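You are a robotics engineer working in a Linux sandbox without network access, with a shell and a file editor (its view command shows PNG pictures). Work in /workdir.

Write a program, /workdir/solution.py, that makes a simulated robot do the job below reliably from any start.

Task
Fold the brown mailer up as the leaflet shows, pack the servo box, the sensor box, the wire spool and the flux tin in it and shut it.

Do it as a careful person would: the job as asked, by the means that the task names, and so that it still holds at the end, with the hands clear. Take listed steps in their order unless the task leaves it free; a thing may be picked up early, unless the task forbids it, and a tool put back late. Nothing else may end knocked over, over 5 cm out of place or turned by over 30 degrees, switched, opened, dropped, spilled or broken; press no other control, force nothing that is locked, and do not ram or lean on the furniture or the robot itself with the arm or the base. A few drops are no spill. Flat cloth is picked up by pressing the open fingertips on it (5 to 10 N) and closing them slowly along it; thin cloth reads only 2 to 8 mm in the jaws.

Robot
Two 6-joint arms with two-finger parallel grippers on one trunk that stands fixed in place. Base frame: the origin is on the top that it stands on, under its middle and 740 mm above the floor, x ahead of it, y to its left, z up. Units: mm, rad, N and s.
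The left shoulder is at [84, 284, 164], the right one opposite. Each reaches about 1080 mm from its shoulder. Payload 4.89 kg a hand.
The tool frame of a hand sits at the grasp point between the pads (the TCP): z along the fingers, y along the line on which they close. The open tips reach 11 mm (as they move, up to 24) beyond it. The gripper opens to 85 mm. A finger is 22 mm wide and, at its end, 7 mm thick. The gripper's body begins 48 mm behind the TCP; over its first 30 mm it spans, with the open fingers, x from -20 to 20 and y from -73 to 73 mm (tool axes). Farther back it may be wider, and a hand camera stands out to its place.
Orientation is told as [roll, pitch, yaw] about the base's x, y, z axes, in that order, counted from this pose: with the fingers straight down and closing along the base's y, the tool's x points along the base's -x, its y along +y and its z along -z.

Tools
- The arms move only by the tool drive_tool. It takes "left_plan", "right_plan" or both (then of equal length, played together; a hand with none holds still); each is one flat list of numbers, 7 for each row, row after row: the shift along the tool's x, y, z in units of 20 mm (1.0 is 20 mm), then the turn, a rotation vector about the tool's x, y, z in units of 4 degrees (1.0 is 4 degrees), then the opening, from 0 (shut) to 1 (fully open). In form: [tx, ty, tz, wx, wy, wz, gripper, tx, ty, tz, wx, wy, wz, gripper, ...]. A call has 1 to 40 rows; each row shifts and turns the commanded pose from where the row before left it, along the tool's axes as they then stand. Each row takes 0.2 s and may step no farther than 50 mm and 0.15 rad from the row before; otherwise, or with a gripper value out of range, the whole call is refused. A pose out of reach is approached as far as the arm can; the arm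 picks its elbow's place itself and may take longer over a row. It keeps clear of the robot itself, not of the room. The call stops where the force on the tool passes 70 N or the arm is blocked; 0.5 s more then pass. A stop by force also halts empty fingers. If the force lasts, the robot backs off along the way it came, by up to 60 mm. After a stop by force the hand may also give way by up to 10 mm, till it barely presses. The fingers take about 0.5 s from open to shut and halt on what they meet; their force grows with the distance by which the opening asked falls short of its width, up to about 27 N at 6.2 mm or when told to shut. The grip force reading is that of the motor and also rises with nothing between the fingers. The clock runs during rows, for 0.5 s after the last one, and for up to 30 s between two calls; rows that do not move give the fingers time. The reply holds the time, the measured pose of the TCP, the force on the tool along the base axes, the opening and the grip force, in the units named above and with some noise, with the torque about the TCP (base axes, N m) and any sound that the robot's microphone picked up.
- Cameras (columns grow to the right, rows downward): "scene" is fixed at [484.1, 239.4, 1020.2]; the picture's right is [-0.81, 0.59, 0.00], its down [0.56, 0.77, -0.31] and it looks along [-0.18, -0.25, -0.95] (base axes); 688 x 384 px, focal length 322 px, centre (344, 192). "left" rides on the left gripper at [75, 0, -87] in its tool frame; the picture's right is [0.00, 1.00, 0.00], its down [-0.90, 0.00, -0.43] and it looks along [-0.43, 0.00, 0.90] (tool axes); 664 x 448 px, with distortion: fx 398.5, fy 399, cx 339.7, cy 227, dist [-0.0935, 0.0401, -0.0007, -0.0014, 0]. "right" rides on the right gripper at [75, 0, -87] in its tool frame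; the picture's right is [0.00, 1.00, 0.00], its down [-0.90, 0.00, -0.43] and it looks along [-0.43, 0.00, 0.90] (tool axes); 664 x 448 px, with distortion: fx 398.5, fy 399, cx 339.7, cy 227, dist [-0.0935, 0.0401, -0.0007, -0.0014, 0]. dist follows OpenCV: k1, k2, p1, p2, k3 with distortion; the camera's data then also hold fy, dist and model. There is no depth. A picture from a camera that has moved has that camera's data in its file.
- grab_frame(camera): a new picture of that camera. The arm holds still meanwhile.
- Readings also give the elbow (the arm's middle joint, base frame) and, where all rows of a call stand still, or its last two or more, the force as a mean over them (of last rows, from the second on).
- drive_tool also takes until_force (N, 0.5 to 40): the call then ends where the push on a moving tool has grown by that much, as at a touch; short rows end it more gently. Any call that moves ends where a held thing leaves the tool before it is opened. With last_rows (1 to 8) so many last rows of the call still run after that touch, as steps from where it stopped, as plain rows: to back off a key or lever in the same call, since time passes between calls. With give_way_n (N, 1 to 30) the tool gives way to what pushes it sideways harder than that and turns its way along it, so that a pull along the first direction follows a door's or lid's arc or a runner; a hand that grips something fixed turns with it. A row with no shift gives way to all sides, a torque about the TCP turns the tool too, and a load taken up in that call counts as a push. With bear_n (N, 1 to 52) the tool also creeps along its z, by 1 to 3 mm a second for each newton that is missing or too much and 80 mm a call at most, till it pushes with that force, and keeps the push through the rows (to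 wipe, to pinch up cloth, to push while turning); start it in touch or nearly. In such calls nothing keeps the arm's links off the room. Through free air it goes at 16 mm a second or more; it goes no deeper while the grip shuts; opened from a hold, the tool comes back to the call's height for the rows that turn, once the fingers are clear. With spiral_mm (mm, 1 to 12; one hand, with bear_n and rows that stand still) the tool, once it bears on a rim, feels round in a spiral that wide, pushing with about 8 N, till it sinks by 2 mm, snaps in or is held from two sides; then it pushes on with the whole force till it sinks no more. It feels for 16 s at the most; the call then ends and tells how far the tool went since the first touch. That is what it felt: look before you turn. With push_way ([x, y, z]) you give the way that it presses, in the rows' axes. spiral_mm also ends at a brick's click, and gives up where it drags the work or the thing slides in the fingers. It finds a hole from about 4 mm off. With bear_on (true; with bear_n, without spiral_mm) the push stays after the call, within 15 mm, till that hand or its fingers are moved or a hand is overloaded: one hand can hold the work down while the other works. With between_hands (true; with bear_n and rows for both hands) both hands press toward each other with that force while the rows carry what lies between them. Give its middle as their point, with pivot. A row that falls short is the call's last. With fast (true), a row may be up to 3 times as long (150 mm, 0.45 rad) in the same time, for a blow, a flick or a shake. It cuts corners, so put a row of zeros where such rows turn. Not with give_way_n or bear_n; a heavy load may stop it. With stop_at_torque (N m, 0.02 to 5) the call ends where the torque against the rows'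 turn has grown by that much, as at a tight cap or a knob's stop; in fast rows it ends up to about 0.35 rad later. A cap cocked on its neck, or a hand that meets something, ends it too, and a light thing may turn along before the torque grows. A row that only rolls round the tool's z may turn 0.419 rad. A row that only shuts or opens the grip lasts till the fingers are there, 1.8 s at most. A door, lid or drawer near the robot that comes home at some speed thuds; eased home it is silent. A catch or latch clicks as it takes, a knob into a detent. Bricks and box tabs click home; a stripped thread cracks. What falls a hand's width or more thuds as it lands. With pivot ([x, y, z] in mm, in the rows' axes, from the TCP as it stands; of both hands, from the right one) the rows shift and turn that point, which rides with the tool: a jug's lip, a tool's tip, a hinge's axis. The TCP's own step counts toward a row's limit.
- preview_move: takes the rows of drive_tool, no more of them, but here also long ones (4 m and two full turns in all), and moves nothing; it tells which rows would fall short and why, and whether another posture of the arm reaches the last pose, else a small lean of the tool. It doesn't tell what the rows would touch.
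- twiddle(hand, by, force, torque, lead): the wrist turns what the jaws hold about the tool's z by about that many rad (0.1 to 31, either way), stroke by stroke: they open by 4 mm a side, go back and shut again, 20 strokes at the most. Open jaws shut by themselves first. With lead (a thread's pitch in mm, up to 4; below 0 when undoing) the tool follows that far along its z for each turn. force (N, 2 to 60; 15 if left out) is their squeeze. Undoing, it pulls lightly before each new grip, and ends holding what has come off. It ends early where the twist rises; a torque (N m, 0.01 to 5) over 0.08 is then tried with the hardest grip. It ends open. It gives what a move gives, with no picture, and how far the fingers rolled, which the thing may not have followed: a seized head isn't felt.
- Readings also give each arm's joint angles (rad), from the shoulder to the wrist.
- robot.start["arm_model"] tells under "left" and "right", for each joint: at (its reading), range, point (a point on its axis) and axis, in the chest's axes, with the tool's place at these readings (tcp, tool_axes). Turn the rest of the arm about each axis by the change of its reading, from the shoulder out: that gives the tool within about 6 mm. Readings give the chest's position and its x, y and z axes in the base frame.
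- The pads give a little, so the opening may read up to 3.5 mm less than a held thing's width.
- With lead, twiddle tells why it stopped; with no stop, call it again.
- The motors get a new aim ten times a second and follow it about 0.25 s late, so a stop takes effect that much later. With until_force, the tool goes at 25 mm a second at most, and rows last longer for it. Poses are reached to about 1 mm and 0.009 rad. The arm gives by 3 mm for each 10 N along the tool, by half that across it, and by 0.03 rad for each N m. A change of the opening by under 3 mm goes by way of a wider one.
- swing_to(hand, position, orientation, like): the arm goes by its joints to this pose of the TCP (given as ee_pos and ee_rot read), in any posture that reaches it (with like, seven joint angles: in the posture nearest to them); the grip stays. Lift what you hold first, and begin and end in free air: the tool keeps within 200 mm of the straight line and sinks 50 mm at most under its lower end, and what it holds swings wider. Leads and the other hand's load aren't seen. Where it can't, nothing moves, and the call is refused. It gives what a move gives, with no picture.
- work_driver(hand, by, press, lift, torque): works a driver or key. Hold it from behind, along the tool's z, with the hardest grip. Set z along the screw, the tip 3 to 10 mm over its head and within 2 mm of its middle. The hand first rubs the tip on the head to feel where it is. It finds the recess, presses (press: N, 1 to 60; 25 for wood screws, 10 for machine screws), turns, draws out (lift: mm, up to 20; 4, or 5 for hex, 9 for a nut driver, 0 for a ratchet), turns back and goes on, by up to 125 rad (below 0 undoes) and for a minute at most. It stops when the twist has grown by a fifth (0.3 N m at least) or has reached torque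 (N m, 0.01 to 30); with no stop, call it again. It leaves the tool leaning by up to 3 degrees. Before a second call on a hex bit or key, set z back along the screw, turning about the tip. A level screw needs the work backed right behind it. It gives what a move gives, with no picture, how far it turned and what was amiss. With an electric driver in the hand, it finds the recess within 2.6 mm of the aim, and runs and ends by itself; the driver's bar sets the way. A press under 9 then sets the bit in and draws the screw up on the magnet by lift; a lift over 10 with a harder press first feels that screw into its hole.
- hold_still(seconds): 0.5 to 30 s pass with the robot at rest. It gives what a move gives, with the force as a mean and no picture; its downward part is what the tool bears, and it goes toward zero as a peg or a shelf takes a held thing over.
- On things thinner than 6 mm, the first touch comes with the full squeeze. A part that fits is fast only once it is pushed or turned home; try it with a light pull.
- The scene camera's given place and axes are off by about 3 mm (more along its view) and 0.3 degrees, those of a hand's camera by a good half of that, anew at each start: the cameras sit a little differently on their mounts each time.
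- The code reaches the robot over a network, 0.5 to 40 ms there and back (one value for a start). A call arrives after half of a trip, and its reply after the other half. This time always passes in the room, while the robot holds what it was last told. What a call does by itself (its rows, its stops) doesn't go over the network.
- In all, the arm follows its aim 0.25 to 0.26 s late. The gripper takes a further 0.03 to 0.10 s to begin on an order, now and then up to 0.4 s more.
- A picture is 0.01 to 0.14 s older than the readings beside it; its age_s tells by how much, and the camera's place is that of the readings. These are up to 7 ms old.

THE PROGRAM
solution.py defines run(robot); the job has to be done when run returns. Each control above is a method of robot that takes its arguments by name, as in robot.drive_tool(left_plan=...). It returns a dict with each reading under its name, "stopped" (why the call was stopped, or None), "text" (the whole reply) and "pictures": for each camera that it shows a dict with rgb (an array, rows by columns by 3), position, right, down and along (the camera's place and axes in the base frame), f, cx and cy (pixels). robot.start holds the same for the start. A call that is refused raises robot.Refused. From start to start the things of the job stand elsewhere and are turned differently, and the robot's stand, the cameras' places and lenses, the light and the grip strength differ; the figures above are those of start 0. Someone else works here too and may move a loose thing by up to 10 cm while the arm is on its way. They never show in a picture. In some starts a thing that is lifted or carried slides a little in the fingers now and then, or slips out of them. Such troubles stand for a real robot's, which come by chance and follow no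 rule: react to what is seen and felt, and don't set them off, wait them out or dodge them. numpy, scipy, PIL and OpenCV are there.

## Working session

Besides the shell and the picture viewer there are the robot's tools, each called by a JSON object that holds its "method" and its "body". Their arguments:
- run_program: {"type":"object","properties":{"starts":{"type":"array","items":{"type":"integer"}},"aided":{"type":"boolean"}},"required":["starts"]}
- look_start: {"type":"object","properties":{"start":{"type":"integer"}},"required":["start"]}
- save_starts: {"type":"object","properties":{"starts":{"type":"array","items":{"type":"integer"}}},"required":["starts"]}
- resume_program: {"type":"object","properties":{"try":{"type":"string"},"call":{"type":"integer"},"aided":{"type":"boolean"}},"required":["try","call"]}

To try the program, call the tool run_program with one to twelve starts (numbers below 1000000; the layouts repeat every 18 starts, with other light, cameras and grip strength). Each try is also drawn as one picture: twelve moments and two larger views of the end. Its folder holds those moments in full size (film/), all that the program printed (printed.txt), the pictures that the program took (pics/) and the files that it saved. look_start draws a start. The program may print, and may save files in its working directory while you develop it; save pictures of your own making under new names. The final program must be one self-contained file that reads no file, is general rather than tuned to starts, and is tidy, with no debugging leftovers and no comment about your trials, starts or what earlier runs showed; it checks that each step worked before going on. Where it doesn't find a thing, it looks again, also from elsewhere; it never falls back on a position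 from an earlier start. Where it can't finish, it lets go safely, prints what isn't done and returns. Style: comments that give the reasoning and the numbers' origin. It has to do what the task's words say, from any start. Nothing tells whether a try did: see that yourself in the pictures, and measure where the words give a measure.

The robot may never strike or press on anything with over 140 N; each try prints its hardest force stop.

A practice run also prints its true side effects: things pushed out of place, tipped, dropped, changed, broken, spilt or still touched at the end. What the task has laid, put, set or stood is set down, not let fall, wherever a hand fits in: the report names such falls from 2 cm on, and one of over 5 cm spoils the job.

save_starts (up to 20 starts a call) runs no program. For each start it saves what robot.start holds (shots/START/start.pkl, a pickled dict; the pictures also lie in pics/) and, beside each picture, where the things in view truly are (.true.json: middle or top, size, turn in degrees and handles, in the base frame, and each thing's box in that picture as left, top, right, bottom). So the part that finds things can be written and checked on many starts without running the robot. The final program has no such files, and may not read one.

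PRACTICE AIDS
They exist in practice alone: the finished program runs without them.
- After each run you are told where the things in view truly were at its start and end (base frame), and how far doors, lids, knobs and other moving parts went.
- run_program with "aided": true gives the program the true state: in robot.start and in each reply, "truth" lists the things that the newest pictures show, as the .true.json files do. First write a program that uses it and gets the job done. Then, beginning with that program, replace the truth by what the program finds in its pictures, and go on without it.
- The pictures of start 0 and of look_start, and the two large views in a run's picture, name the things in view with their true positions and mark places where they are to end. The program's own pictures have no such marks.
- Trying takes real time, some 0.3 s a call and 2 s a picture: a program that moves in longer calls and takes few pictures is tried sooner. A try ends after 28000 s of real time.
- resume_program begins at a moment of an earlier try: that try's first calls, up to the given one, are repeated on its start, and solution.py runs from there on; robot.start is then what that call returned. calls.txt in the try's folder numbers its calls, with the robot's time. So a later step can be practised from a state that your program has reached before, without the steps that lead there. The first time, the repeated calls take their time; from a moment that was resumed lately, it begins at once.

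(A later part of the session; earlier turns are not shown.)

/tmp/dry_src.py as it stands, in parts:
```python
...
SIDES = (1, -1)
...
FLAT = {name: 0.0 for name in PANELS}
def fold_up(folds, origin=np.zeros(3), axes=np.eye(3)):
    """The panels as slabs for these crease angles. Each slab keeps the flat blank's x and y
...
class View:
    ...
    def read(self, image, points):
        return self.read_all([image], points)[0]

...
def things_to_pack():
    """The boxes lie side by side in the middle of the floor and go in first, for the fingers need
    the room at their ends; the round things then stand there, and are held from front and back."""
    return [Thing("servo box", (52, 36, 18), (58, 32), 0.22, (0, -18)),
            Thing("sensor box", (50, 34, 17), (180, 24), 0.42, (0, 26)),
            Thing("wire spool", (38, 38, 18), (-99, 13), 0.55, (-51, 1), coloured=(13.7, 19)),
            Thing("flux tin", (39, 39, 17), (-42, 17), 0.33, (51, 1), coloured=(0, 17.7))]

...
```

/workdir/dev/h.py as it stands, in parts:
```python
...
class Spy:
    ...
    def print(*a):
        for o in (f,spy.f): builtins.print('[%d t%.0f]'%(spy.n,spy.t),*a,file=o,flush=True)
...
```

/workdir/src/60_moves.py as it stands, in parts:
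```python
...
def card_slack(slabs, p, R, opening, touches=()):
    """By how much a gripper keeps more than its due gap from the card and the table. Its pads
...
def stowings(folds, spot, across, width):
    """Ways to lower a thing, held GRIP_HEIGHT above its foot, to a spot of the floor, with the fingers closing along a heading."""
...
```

```bash
cd /workdir; sed -n 520,620p src/60_moves.py; cat src/65_places.py; cat > /tmp/d.py <<'E'
import sys; sys.path[:0]=['/workdir']
import os, numpy as np
exec(''.join(open('/workdir/src/'+f).read() for f in sorted(os.listdir('/workdir/src'))))
for lid in (-30,-27,-25,-23,-20,-15,-10,0):
    F={**FLAT,'front':90,'back':90,'lid':lid,'tuck':23,**{(n,s):90 for n in ('front ear','back ear','outer','top','inner') for s in SIDES}}
    out=[]
    for t in things_to_pack():
        mv=stowings(F,t.spot,90 if t.round else 0,t.width)
        out.append([[round(float(card_slack(fold_up(F),m.p[k],m.R[k],m.opening)+9),1) for k in range(4)] for m in mv])
    print(lid,out[1],out[2])
E
python3 /tmp/d.py
```

```text
                                      card_slack(fold_up(folds), p[alive, k], R[alive, k], openings[k], touches) + moves[0].snug)
        keys = np.unique(np.linspace(0, len(self.stages) - 1, 5).astype(int))
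        self.work = self._choice(moves, slack, keys)
        self.rims = np.array([rim_points(folds) for folds in self.stages])
        self.swept = np.vstack(self.rims[keys])
        self.ideal = -self.work.costs.min() if self.work else -np.inf
        if holds and self.work:
            self._match_holds(holds, leaning)

    @staticmethod
    def _choice(moves, slack, keys):
        costs = np.array([m.cost for m in moves]) + np.maximum(5 - slack, 0)
        return Choice([m for m, s in zip(moves, slack) if s > 0], costs[slack > 0], keys) if slack.max() > 0 else None

    def shake(self, rng, by):
        """Blur the costs, so that a way that has failed is not chosen over and over."""
        for choice in filter(None, (self.work, self.holds)):
            choice.costs = choice.costs + rng.uniform(-by, by, len(choice.costs))

    def _match_holds(self, holds, leaning):
        self.holds = self._choice(holds, usable(holds, self.stages, leaning), [3])
        if self.holds:
            holder, radii = place_gripper(self.holds.p[:, 0], self.holds.R[:, 0], self.holds.opening, rough=True)
            worker, own = place_gripper(np.array([m.p[::2] for m in self.work.moves]),
                                        np.array([m.R[::2] for m in self.work.moves]), self.work.opening, rough=True)
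            self.pair_slack = np.array([ball_gap(w.reshape(-1, 3), np.tile(own, len(w)), holder, radii)
                                        for w in worker]) - HANDS_GAP + 3
            self.pair_costs = swivel_costs(self.work.moves, self.holds.moves)
            self.ideal = (comfort(self.pair_slack) - self.pair_costs - self.work.costs[:, None] - self.holds.costs).max()

    def staff(self, room, mailer, holding=None, hands=HANDS):
        """The best (merit, hand, move, hold) with the mailer standing so, or None. A hand that
        is already holding the mailer is gladly left where it is."""
        if not self.work or (self.held and not self.holds):
            return None
        rims = mailer.origin + self.swept @ mailer.axes.T
        if room.card_slack(rims) < -8:
            return None
        options = [option for hand in hands for option in self._options(room, mailer, hand, holding)]
        options.sort(key=lambda option: -option[0])
        best, checked = None, {}

        def check(hand, move, rims):
            if (hand, move) not in checked:
                p, R = move.entry
                if move.clamps:
                    last = move.p[-1:], move.R[-1:]
                    p, R = (np.concatenate(a) for a in zip((p, R), tilted(*last, self.tilt), last))
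                slack, q, balls, radii = room.pose_slack(hand, *mailer.to_base(p, R), move.opening)
                links = mailer.from_base(balls[:, -len(LINK_RADII):])
                slack = np.minimum(slack, ball_gap(links, LINK_RADII, rims, np.zeros(rims.shape[-2])))
                unbroken = np.abs(np.diff(q, axis=0)).max() < 2  # no joint may wrap round its stop
                checked[hand, move] = (slack.min() if unbroken else -1), balls, radii
            return checked[hand, move]

        for rough, cost, hand, move, hold in options[:30]:
            if best and rough <= best[0] + 1:
                break
            slack, balls, radii = check(hand, move, self.rims)
            merit = comfort(slack) - cost
            if hold and slack > 0:
                hold_slack, hold_balls, hold_radii = check(OTHER[hand], hold, self.swept)
                gaps = np.r_[ball_gap(balls, radii, hold_balls[-1], hold_radii), ball_gap(balls[-1], radii, hold_balls, hold_radii)]
                merit += comfort(hold_slack) + comfort(gaps.min() - HANDS_GAP)
            if np.isfinite(merit) and (best is None or merit > best[0]):
                best = float(merit), hand, move, hold
        haul = 0 if self.fetch_from is None else max(length(mailer.origin - self.fetch_from) - 450, 0)
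        return best and (best[0] - 8 * shoulder_block(rims) - haul / 30, *best[1:])

    def _options(self, room, mailer, hand, holding):
        """The most promising (rough merit, cost, hand, move, hold) for one working hand."""
        work, holds = self.work, self.holds
        merit, work_balls, radii = work.sift(room, mailer, hand, np.ones(len(work.moves), bool))
        if not self.held:
            return [(m, work.costs[i], hand, work.moves[i], None) for i, m in enumerate(merit) if np.isfinite(m)]
        fitting = (self.pair_slack[np.isfinite(merit)] > 0).any(0)
        if not fitting.any():
            return []
        tips = mailer.origin + (holds.p[:, 0] + 20 * holds.R[:, 0, :, 2]) @ mailer.axes.T
        hold_merit, hold_balls, _ = holds.sift(room, mailer, OTHER[hand], fitting & (room.on_table(tips) > 35))
        kept = 2.5 * np.array([holding == (OTHER[hand], h) for h in holds.moves])
        pairs = merit[:, None] + hold_merit + kept + comfort(self.pair_slack) - self.pair_costs
        best = np.argsort(-pairs, axis=None)[:200]
        rows, columns = np.unravel_index(best[np.isfinite(pairs.flat[best])], pairs.shape)
        if not len(rows):
            return []
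        gaps = ball_gap(np.array([work_balls[i] for i in rows]), radii, np.array([hold_balls[j] for j in columns]), radii).min(1)
        totals = pairs[rows, columns] - comfort(self.pair_slack[rows, columns]) + comfort(gaps - HANDS_GAP + 3)
        return [(total, work.costs[i] + holds.costs[j] + self.pair_costs[i, j] - kept[j], hand, work.moves[i], holds.moves[j])
                for total, i, j in zip(totals, rows, columns) if np.isfinite(total)]


def comfort(slack):
    """A merit for slack: none of it rules a way out, more than 15 mm brings nothing more."""
    return np.where(slack > 0, np.minimum(slack - 15, 0) / 3, -np.inf)



# ---------------------------------------------------------------------------- choosing a place
GRID = np.array([28.0, 28.0, 15.0])  # steps in x, y and yaw
SWEEP = np.array([1.0, 1.0, 2.0])  # mm that count for one of each


def roominess(room, place):
    """A merit for keeping the mailer away from the table's edges, and from the mast and the arms' feet, where little can be done with it."""
    feet = np.hypot(place[0] - ARM_BASE[0], abs(place[1]) + ARM_BASE[1])
    return np.minimum([feet - 310, length(place[:2]) - 250, 2 * (room.on_table(place * [1, 1, 0]) - 150)], 0).sum() / 35


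class Places:
    """The places on a grid round the present one to which the mailer can be slid over the table."""

    def __init__(self, room, mailer, grips, holding=None):
        # Fingertips that only press on the card can shift it a little way, and cannot turn it.
        turns, grid = (range(24), GRID) if grips[0].clamps else ([0], GRID / 2)
        cells = np.array(list(itertools.product(range(-19, 20), range(-19, 20), turns)))
        places = mailer.place + cells * grid
        rims = rim_points(mailer.folds)
        # From a tight spot the mailer may be taken anywhere that is no tighter.
        least = min(0, room.card_slack(mailer.origin + rims @ mailer.axes.T))
        free = room.on_table(places * [1, 1, 0]) >= min(75, room.on_table(mailer.origin))
        for some in (rims[::12], rims):
            chunks = np.array_split(places[free], free.sum() * len(some) // 20000 + 1)
            free[free] = np.concatenate([room.card_slack(placed(chunk, some)[0]) for chunk in chunks]) >= least - 0.01
        cells, self.places = cells[free], places[free]
        index = np.full((41, 41, 24), -1)
        index[tuple(cells.T)] = np.arange(len(cells))
        self.start = index[0, 0, 0]
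        steps = np.array([step for step in itertools.product((-1, 0, 1), repeat=3) if step > (0, 0, 0)])
        neighbours = index[tuple(((cells[:, None] + steps) % index.shape).T)].T
        first, step = np.nonzero(neighbours >= 0)
        second, legs = neighbours[first, step], length(steps * grid * SWEEP)[step]
        self.costs, self.ways = np.full(len(cells), np.inf), {}
        for hand, grip in itertools.product(HANDS, grips):
            if self._slack(room, hand, grip, mailer.place[None], slice(None), False)[0].min() < 0:
                continue
            slack, q = self._slack(room, hand, grip, self.places, [1], True)
            slack = slack.min(1)
            slack[self.start] = max(slack[self.start], 1)
            good = (np.minimum(slack[first], slack[second]) > 0) & (np.abs(q[first, 0] - q[second, 0]).max(1) < 1)
            weights = legs * (1 - comfort(np.maximum(slack[second], 1)))
            graph = csr_matrix((weights[good], (first[good], second[good])), (len(cells),) * 2)
            costs, before = dijkstra(graph, False, self.start, return_predecessors=True)
            costs += 100 * grip.cost + (0 if holding == (hand, grip) else 250)
            self.ways.update({i: (hand, grip, before) for i in np.flatnonzero(costs < self.costs)})
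            self.costs = np.minimum(self.costs, costs)

    @staticmethod
    def _slack(room, hand, grip, places, keys, rough):
        p, axes = placed(places, grip.p[keys])
        return room.pose_slack(hand, p, axes[:, None] @ grip.R[keys], grip.opening, rough)[:2]

    def best(self, merit_at, good_enough, tries=150):
        """The (merit, hand, grip, chain of places) that leads to a place of high merit, or None.
        Places are sampled, near ones first, and later more and more around the best so far."""
        rng, best, untried = np.random.default_rng(0), None, np.isfinite(self.costs)
        for attempt in range(4 * tries):
            if not untried.any() or (best and (best[0] > good_enough or attempt > tries)):
                break
            weights = untried / (self.costs + 100) ** 2
            if best and attempt % 2:
                offsets = self.places - self.places[best[1]]
                offsets[:, 2] = wrap(offsets[:, 2])
                weights = untried / (length(offsets * SWEEP) + 20) ** 6
            i = rng.choice(len(weights), p=weights / weights.sum())
            untried[i] = False
            merit = merit_at(self.places[i]) - self.costs[i] / 500
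            if np.isfinite(merit) and (best is None or merit > best[0]):
                best = merit, i
        if best is None:
            return None
        hand, grip, before = self.ways[best[1]]
        chain = [best[1]]
        while chain[-1] != self.start:
            chain.append(before[chain[-1]])
        return best[0], hand, grip, self.places[chain[::-1]]


-30 [[8.7, -8.9, -10.2, -6.2], [40.5, 32.8, 9.8, 5.8]] [[47.8, 37.2, 6.9, 2.9], [47.8, 37.2, 6.9, 2.9]]
-27 [[3.8, -16.0, -5.7, -2.1], [32.2, 25.9, 6.4, 2.8]] [[39.7, 34.6, 6.4, 2.8], [39.7, 34.6, 6.4, 2.8]]
-25 [[2.0, -16.4, -2.8, 0.6], [26.6, 21.3, 4.1, 0.7]] [[34.3, 32.3, 6.1, 2.7], [34.3, 32.3, 6.1, 2.7]]
-23 [[1.1, -11.8, 0.1, 1.4], [21.2, 16.8, 1.7, -1.4]] [[28.9, 28.9, 5.7, 2.6], [28.9, 28.9, 5.7, 2.6]]
-20 [[3.3, -5.0, -0.3, -3.0], [13.2, 8.9, -1.8, -4.6]] [[20.8, 22.9, 4.3, 1.6], [20.8, 22.9, 4.3, 1.6]]
-15 [[12.9, -10.1, -8.3, -10.3], [1.5, -4.2, -7.8, -9.9]] [[7.4, 12.9, -0.2, -2.3], [7.4, 12.9, -0.2, -2.3]]
-10 [[18.9, 1.1, -4.7, -3.3], [-3.6, -16.0, -13.9, -15.3]] [[-5.8, 3.2, -4.8, -6.2], [-5.8, 3.2, -4.8, -6.2]]
0 [[-4.0, -26.5, -20.3, -17.2], [-4.0, -26.5, -20.3, -17.2]] [[-3.3, -6.8, -6.8, -6.8], [-3.3, -6.8, -6.8, -6.8]]
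```

```bash
cd /workdir/runs; for s in 26 33 37; do echo "=== $s"; grep -v "judge\|things\|glance\|look err\|room" 045_start$s/log.txt | cut -c1-150 | sed 's/cpu.*//' | awk '{ if (length($0)>0) print }' | grep -v prepared; done
```

```text
=== 26
[23 t62]     mounts [-0.1 -2.5  0.9  1.3 -0.1 -0. ] [-0.2  0.3 -0.7 -0.2  0.1 -0.1]
[23 t62]     calibrated err [ 0.4  0.1 -0.3]  
[23 t62]   slide left drag [  13.4 -236.9    4.7] [ -70.6 -222.9    4.7] 7
[46 t109] start the front wall
[65 t147] (the right arm did not get through: it fell short)
[74 t158]   slide left drag [ -36.4 -237.6    2.1] [-134.4 -167.6    2.1] 9
[88 t188]   slide right drag [ -78.4 -211.9   -0.8] [-218.4  -85.9   -0.8] 11
[110 t239] (the left arm did not get through: it fell short)
[123 t255] (the left arm did not get through: it fell short)
[128 t260]   slide right drag [-113.2 -173.5   -2.4] [-211.2   -5.5   -2.4] 13
[154 t312] fold the front wall
[174 t369] start the tuck flap
[186 t394]   slide right clamp [-123.9 -131.3   -4.2] [-263.9    8.7  115.8] 9
[210 t437] (the mailer does not look as it did)
[224 t459] raise the back wall
[244 t508] fold the back wall
[262 t570] fold the right front ear
[280 t612] fold the left back ear
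[289 t644] fold the left front ear
[296 t673]   slide left clamp [-268.4    3.1  116.4] [-240.4   59.1  176.4] 6
[309 t695] fold the right back ear
[318 t724] fold the right back ear
[327 t753] fold the right back ear
[344 t798] fold the right back ear
[361 t842] fold the right back ear
[368 t867] Not finished: 5 tries to fold the right back ear failed.
[368 t867] Not packed: servo box, sensor box, wire spool, flux tin
[368 t867] The mailer is not known to be shut.
[371 t871] END 
=== 33
[22 t70]     mounts [-0.3  0.   0.1 -0.4 -0.  -0. ] [ 0.6 -1.4 -1.4  1.5  0.1  0.4]
[22 t70]     calibrated err [0.8 0.2 0.3]  
[34 t96] start the front wall
[57 t140] fold the front wall
[64 t165]   slide left clamp [  31.3 -207.5  -16.3] [ 339.3 -347.5   43.7] 15
[88 t213] start the tuck flap
[99 t235]   slide right clamp [ 340.5 -347.2   43.5] [ -51.5 -179.2   73.5] 15
[109 t256] (the right arm did not get through: it fell short)
[115 t265]   slide left clamp [ 201.5 -318.    59.5] [-246.5   46.   164.5] 24
[136 t312] raise the back wall
[157 t361] fold the back wall
[175 t423] fold the right back ear
[184 t454]   slide left clamp [-246.2   43.5  164.1] [-218.2  -40.5  209.1] 4
[189 t468] fold the right front ear
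[196 t496]   slide left clamp [-218.6  -39.9 -150.9] [-190.6  128.1  104.1] 10
[209 t527] fold the left back ear
[218 t557] fold the left back ear
[225 t583]   slide left clamp [-189.9  129.2  103.7] [-189.9  157.2  433.7] 3
[237 t600] fold the left front ear
[246 t628] raise the left side
[256 t653]   slide left clamp [-187.4  155.8   74.2] [-243.4   43.8   89.2] 5
[262 t664] (the left arm did not get through: it fell short)
[266 t670] (the left arm did not get through: it fell short)
[279 t689] roll the left side in
[315 t755] roll the left side in
[355 t822] roll the left side in
[401 t889] roll the left side in
[446 t968] roll the left side in
[483 t1028] Not finished: 5 tries to roll the left side in failed.
[483 t1028] Not packed: servo box, sensor box, wire spool, flux tin
[483 t1028] The mailer is not known to be shut.
[483 t1028] END 
=== 37
[21 t61]     mounts [-0.5 -0.1  0.5 -0.7 -0.8 -0.5] [-0.1  0.4  1.8 -0.4  0.   0.3]
[21 t61]     calibrated err [-0.8  0.3 -0.1]  
[21 t61]   slide left drag [  31.5 -216.2  -38.1] [-234.5   21.8  -38.1] 23
[44 t114] start the front wall
[65 t149] fold the front wall
[72 t177]   slide right clamp [  12.9 -161.7  -35.7] [-127.1 -133.7   39.3] 6
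[97 t226] start the tuck flap
[109 t248]   slide right clamp [-128.7 -134.8   39.3] [-268.7   33.2  114.3] 8
[135 t298] (the mailer does not look as it did)
[149 t320] raise the back wall
[169 t369] fold the back wall
[187 t431] fold the right front ear
[205 t481] fold the left back ear
[214 t516] fold the left front ear
[221 t541]   slide left clamp [-270.2   28.9  115.2] [-242.2  -27.1  115.2] 3
[235 t568] fold the right back ear
[242 t595]   slide left clamp [-239.3  -24.1  115.5] [-267.3   87.9  235.5] 9
[249 t607] (the left arm did not get through: it fell short)
[254 t615] (the left arm did not get through: it fell short)
[259 t620] (the left arm did not get through: it fell short)
[261 t622]   slide right clamp [-240.   -24.8  115.3] [-184.   -80.8  460.3] 3
[271 t641] raise the right side
[281 t666]   slide right clamp [-183.9  -79.9  100.3] [-267.9    4.1  100.3] 4
[305 t706] roll the right side in
[345 t788] roll the right side in
[392 t869] roll the right side in
[441 t944] roll the right side in
[483 t1020] roll the right side in
[515 t1069] Not finished: 5 tries to roll the right side in failed.
[515 t1069] Not packed: servo box, sensor box, wire spool, flux tin
[515 t1069] The mailer is not known to be shut.
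[517 t1073] END 
```

```bash
cd /workdir/runs; cat ../src/50_robot.py; for s in 26 33 37; do echo "=== $s"; grep -B2 "did not get through" 045_start$s/rows.txt | cut -c1-260; done
```

```text
# ---------------------------------------------------------------------------- driving
class Arms:
    """The robot's controls in terms of poses in the base frame.

    drive_tool's rows step on from the pose last commanded, not from the measured one, so
    that pose is kept here; its distance from the measured one is what loads a contact."""

    def __init__(self, robot):
        self.robot, self.reply, self.clicks = robot, robot.start, 0
        self.carrying = None  # the hand that has one of the things to pack
        self.aim = {hand: self.pose(hand) for hand in HANDS}
        self.opening = {hand: min(self.width(hand), FULL_OPENING) for hand in HANDS}

    def pose(self, hand):
        R = Rotation.from_euler("xyz", self.reply[hand + "_ee_rot"]).as_matrix() @ TOOL_DOWN
        return np.array(self.reply[hand + "_ee_pos"], float), R

    def joints(self, hand):
        return np.delete(self.reply[hand + "_joint angles"], 2)  # the third of the seven is a dummy

    def width(self, hand):
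        return self.reply[hand + "_gripper_width"]

    def force(self, hand):
        return np.array(self.reply.get(hand + "_mean force", self.reply[hand + "_force"]), float)

    def balls(self, hand):
        p, R, links = forward_kinematics(hand, self.joints(hand))
        grip, radii = place_gripper(p, R, min(self.width(hand), FULL_OPENING))
        return np.vstack([grip, links]), np.r_[radii, LINK_RADII]

    def drive(self, hand, poses, opening=None, step=45.0, rest=0, **options):
        """Go through the poses in straight lines, in rows of at most step mm, then stand
        for so many rows. Returns whether a touch that was asked for ended the move."""
        if opening is not None:
            self.opening[hand] = float(np.clip(opening, 0, FULL_OPENING))
        grip, aims = self.opening[hand] / FULL_OPENING, self._row_aims(self.aim[hand], poses, step)
        aims += [aims[-1] if aims else self.aim[hand]] * rest
        while aims:
            batch, rows = aims[:40], []
            for (p, R), (q, Q) in zip([self.aim[hand]] + batch, batch):
                rows += [*(R.T @ (q - p) / 20), *(Rotation.from_matrix(R.T @ Q).as_rotvec(degrees=True) / 4), grip]
            self.reply = self.robot.drive_tool(**{hand + "_plan": [float(x) for x in rows]}, **options)
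            self.aim[hand], stopped = batch[-1], self.reply["stopped"]
            self.clicks += self.reply["text"].count("click")
            # A leaning tool gives by up to 0.5 mm for each newton.
            if not stopped and length(self.pose(hand)[0] - self.aim[hand][0]) < 15 + 0.5 * length(self.force(hand)):
                aims = aims[40:]
                continue
            other, other_aim = OTHER[hand], self.aim[OTHER[hand]]
            self.aim.update({h: self.pose(h) for h in (HANDS if stopped else [hand])})
            touched = stopped and "as much as was asked" in stopped
            harmless = stopped and "left the tool" in stopped and not self.carrying
            # A stop makes both arms settle where they are, which takes the push off a holding hand.
            if (touched or harmless) and length(other_aim[0] - self.aim[other][0]) > 2:
                self.drive(other, [other_aim], step=3)
            if touched:
                return True
            if not harmless:
                raise Trouble(f"the {hand} arm did not get through: {stopped or 'it fell short'}")
            # Card that springs off the fingers is taken for a dropped thing: go on from there.
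            row = re.search(r"row (\d+)", stopped)
            aims = self._row_aims(self.aim[hand], aims[(int(row[1]) if row else len(batch)) - 1:], max(step, 8))
        return False

    @staticmethod
    def _row_aims(start, poses, step):
        aims = [start]
        for q, Q in poses:
            p, R = aims[-1]
            twist = Rotation.from_matrix(R.T @ Q).as_rotvec()
            # Rows may be 50 mm and 0.15 rad long; slow rows also turn slowly.
            count = int(np.ceil(max(length(q - p) / step, length(twist) / min(0.14, 0.03 + step / 100), 1e-6)))
            aims += [(p + t * (q - p), R @ Rotation.from_rotvec(t * twist).as_matrix()) for t in np.arange(1, count + 1) / count]
        return aims[1:]

    def guarded(self, hand, poses, newtons, **options):
        """Drive, but never push harder than this."""
        if self.drive(hand, poses, until_force=newtons, **options):
            raise Trouble(f"the {hand} hand met more than {newtons} N")

    def shift(self, hand, by, **options):
        p, R = self.aim[hand]
        return self.drive(hand, [(p + by, R)], **options)

    def follow(self, hand, path, opening=None, step=45.0, rest=0):
        """Drive along a path of postures."""
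        poses = []
        for a, b in zip(path, path[1:]):
            p, R, _ = forward_kinematics(hand, joint_line(a, b, 5))
            turned = Rotation.from_matrix(np.swapaxes(R[:-1], 1, 2) @ R[1:]).magnitude()
            rows = np.r_[0, np.cumsum(np.maximum(length(np.diff(p, axis=0)) / (0.88 * step), turned / 0.12))]
            marks = np.searchsorted(rows, np.linspace(0, rows[-1], int(rows[-1]) + 2)[1:] - 1e-9)
            poses += [(p[i], R[i]) for i in marks]
        self.drive(hand, poses, opening, step, rest)

    def wait(self, seconds):
        while seconds >= 0.5:
            self.reply = self.robot.hold_still(seconds=min(seconds, 30.0))
            self.clicks += self.reply["text"].count("click")
            seconds -= 30.0

    def picture(self, camera):
        return self.robot.grab_frame(camera=camera)["pictures"][camera]

=== 26
 #64 r t140 [ -64.6 -123.8   23.6] F [ -2.7 -15.    6.6] w0.0  H [ 0.8  5.4 31.3] [0.2 0.2] 1   
 #65 r t147 [ -63.5 -113.    47.9] F [ -5.3 -17.2  -5.1] w0.0 front=36 H [ 3.4  6.8 28.7] [0.2 1.2] 1   
[65 t147] (the right arm did not get through: it fell short)
--
 #109 l t238 [-28.1  40.2  24.8] F [ 0.3  4.  17.2] w55.7  H [-0.1 -0.4  0.8] [0.4 0.1] 0   
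 #110 l t239 [-28.1  40.2  24.8] F [ 0.5  3.7 17.3] w55.7  H [ 0.7 -0.7  0.6] [0.4 0.1] 0   
[110 t239] (the left arm did not get through: it fell short)
--
 #122 l t254 [-27.2  40.6  24.7] F [ 0.7  5.1 15.9] w54.8  H [ 0.7 -0.3 -0.1] [-0.2 -0.7] 0   
 #123 l t255 [-27.2  40.6  24.7] F [ 0.4  4.6 15.5] w54.8  H [0.7 0.3 0.3] [-0.2 -0.7] 0   
[123 t255] (the left arm did not get through: it fell short)
=== 33
 #108 r t253 [ 27.8 -56.2  52.8] F [0.2 0.2 0.4] w2.8 front=89 H [-0.9 -0.2  0.5] [-0.2  1. ] 0   
 #109 r t256 [-38.6  70.8  52.9] F [-0.1  0.5  0.5] w2.8  H [-0.4  1.   0.8] [-81.3 117.3] 15   
[109 t256] (the right arm did not get through: it fell short)
--
 #261 l t664 [ 45.5 -56.5  51.7] F [-0.3 -0.2  0. ] w26.2  H [-0.1 -0.6 -0.3] [1.2 0.7] -0   
 #262 l t664 [ 45.5 -56.5  51.7] F [ 0.4  0.4 -0.1] w26.2  H [ 0.5 -0.1  0.1] [1.2 0.7] -0   
[262 t664] (the left arm did not get through: it fell short)
--
[265 t668]     look err [-0.5 -1.5 -0.2] fe+=87(+5) 
 #266 l t670 [ 45.3 -55.2  52.6] F [-0.1  0.2  0.2] w23.6  H [ 1.  -0.4 -0.7] [0.5 1.5] 0   
[266 t670] (the left arm did not get through: it fell short)
=== 37
[248 t606]     glance m0.98 s0.00 moved [1.2 0.7 0.3] err [ 0.6 -2.4  0.8] be+=87(+5) 
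 #249 l t607 [ 27.9 -54.5 153. ] F [ 0.1 -0.6  0.2] w26.0  H [-0.3 -0.4  0.8] [-0.6  2.4] -1   
[249 t607] (the left arm did not get through: it fell short)
--
 #253 r t614 [-249.8   38.   305.2] F [0.2 0.8 0.1] w26.1  H [0.1 0.3 0. ] [-0.5  0.6] -0   
 #254 l t615 [ 28.7 -56.  153. ] F [-0.7  0.3  0.3] w26.0  H [-0.6  0.3 -0.6] [-0.5  0.6] -0   
[254 t615] (the left arm did not get through: it fell short)
--
 #258 r t620 [-249.5   39.8  305.2] F [-0.   0.2 -0.3] w26.1  H [ 0.   0.3 -0.7] [-0.2  0.4] -0   
 #259 l t620 [ 28.7 -56.1 153. ] F [-0.   0.1 -0.2] w26.0  H [ 0.2  0.2 -0.2] [-0.2  0.4] -0   
[259 t620] (the left arm did not get through: it fell short)
```

View /workdir/runs/045_start37/film.png

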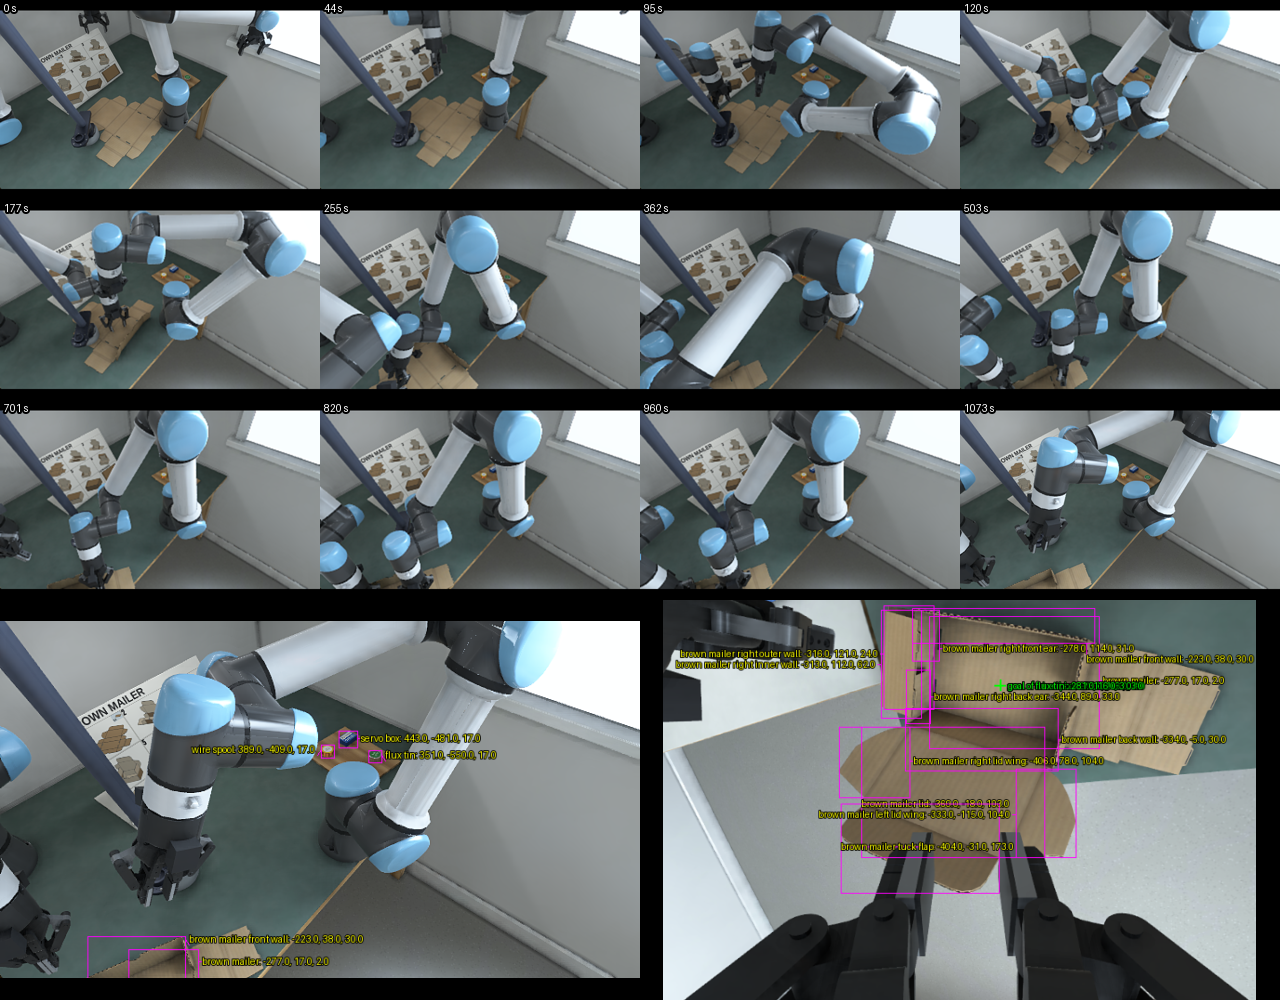

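```bash
cd /workdir/runs; ls 045_start37; sed -n 246,252p 045_start37/calls.txt | cut -c1-300
```

```text
calls.txt
film
film.png
log.txt
pics
printed.txt
recs.pkl
rows.txt
solution.py
246 603.2 s drive_tool
247 606.4 s drive_tool
248 606.4 s grab_frame
249 607.3 s drive_tool
250 611.1 s drive_tool
251 611.1 s grab_frame
252 612.4 s drive_tool
```

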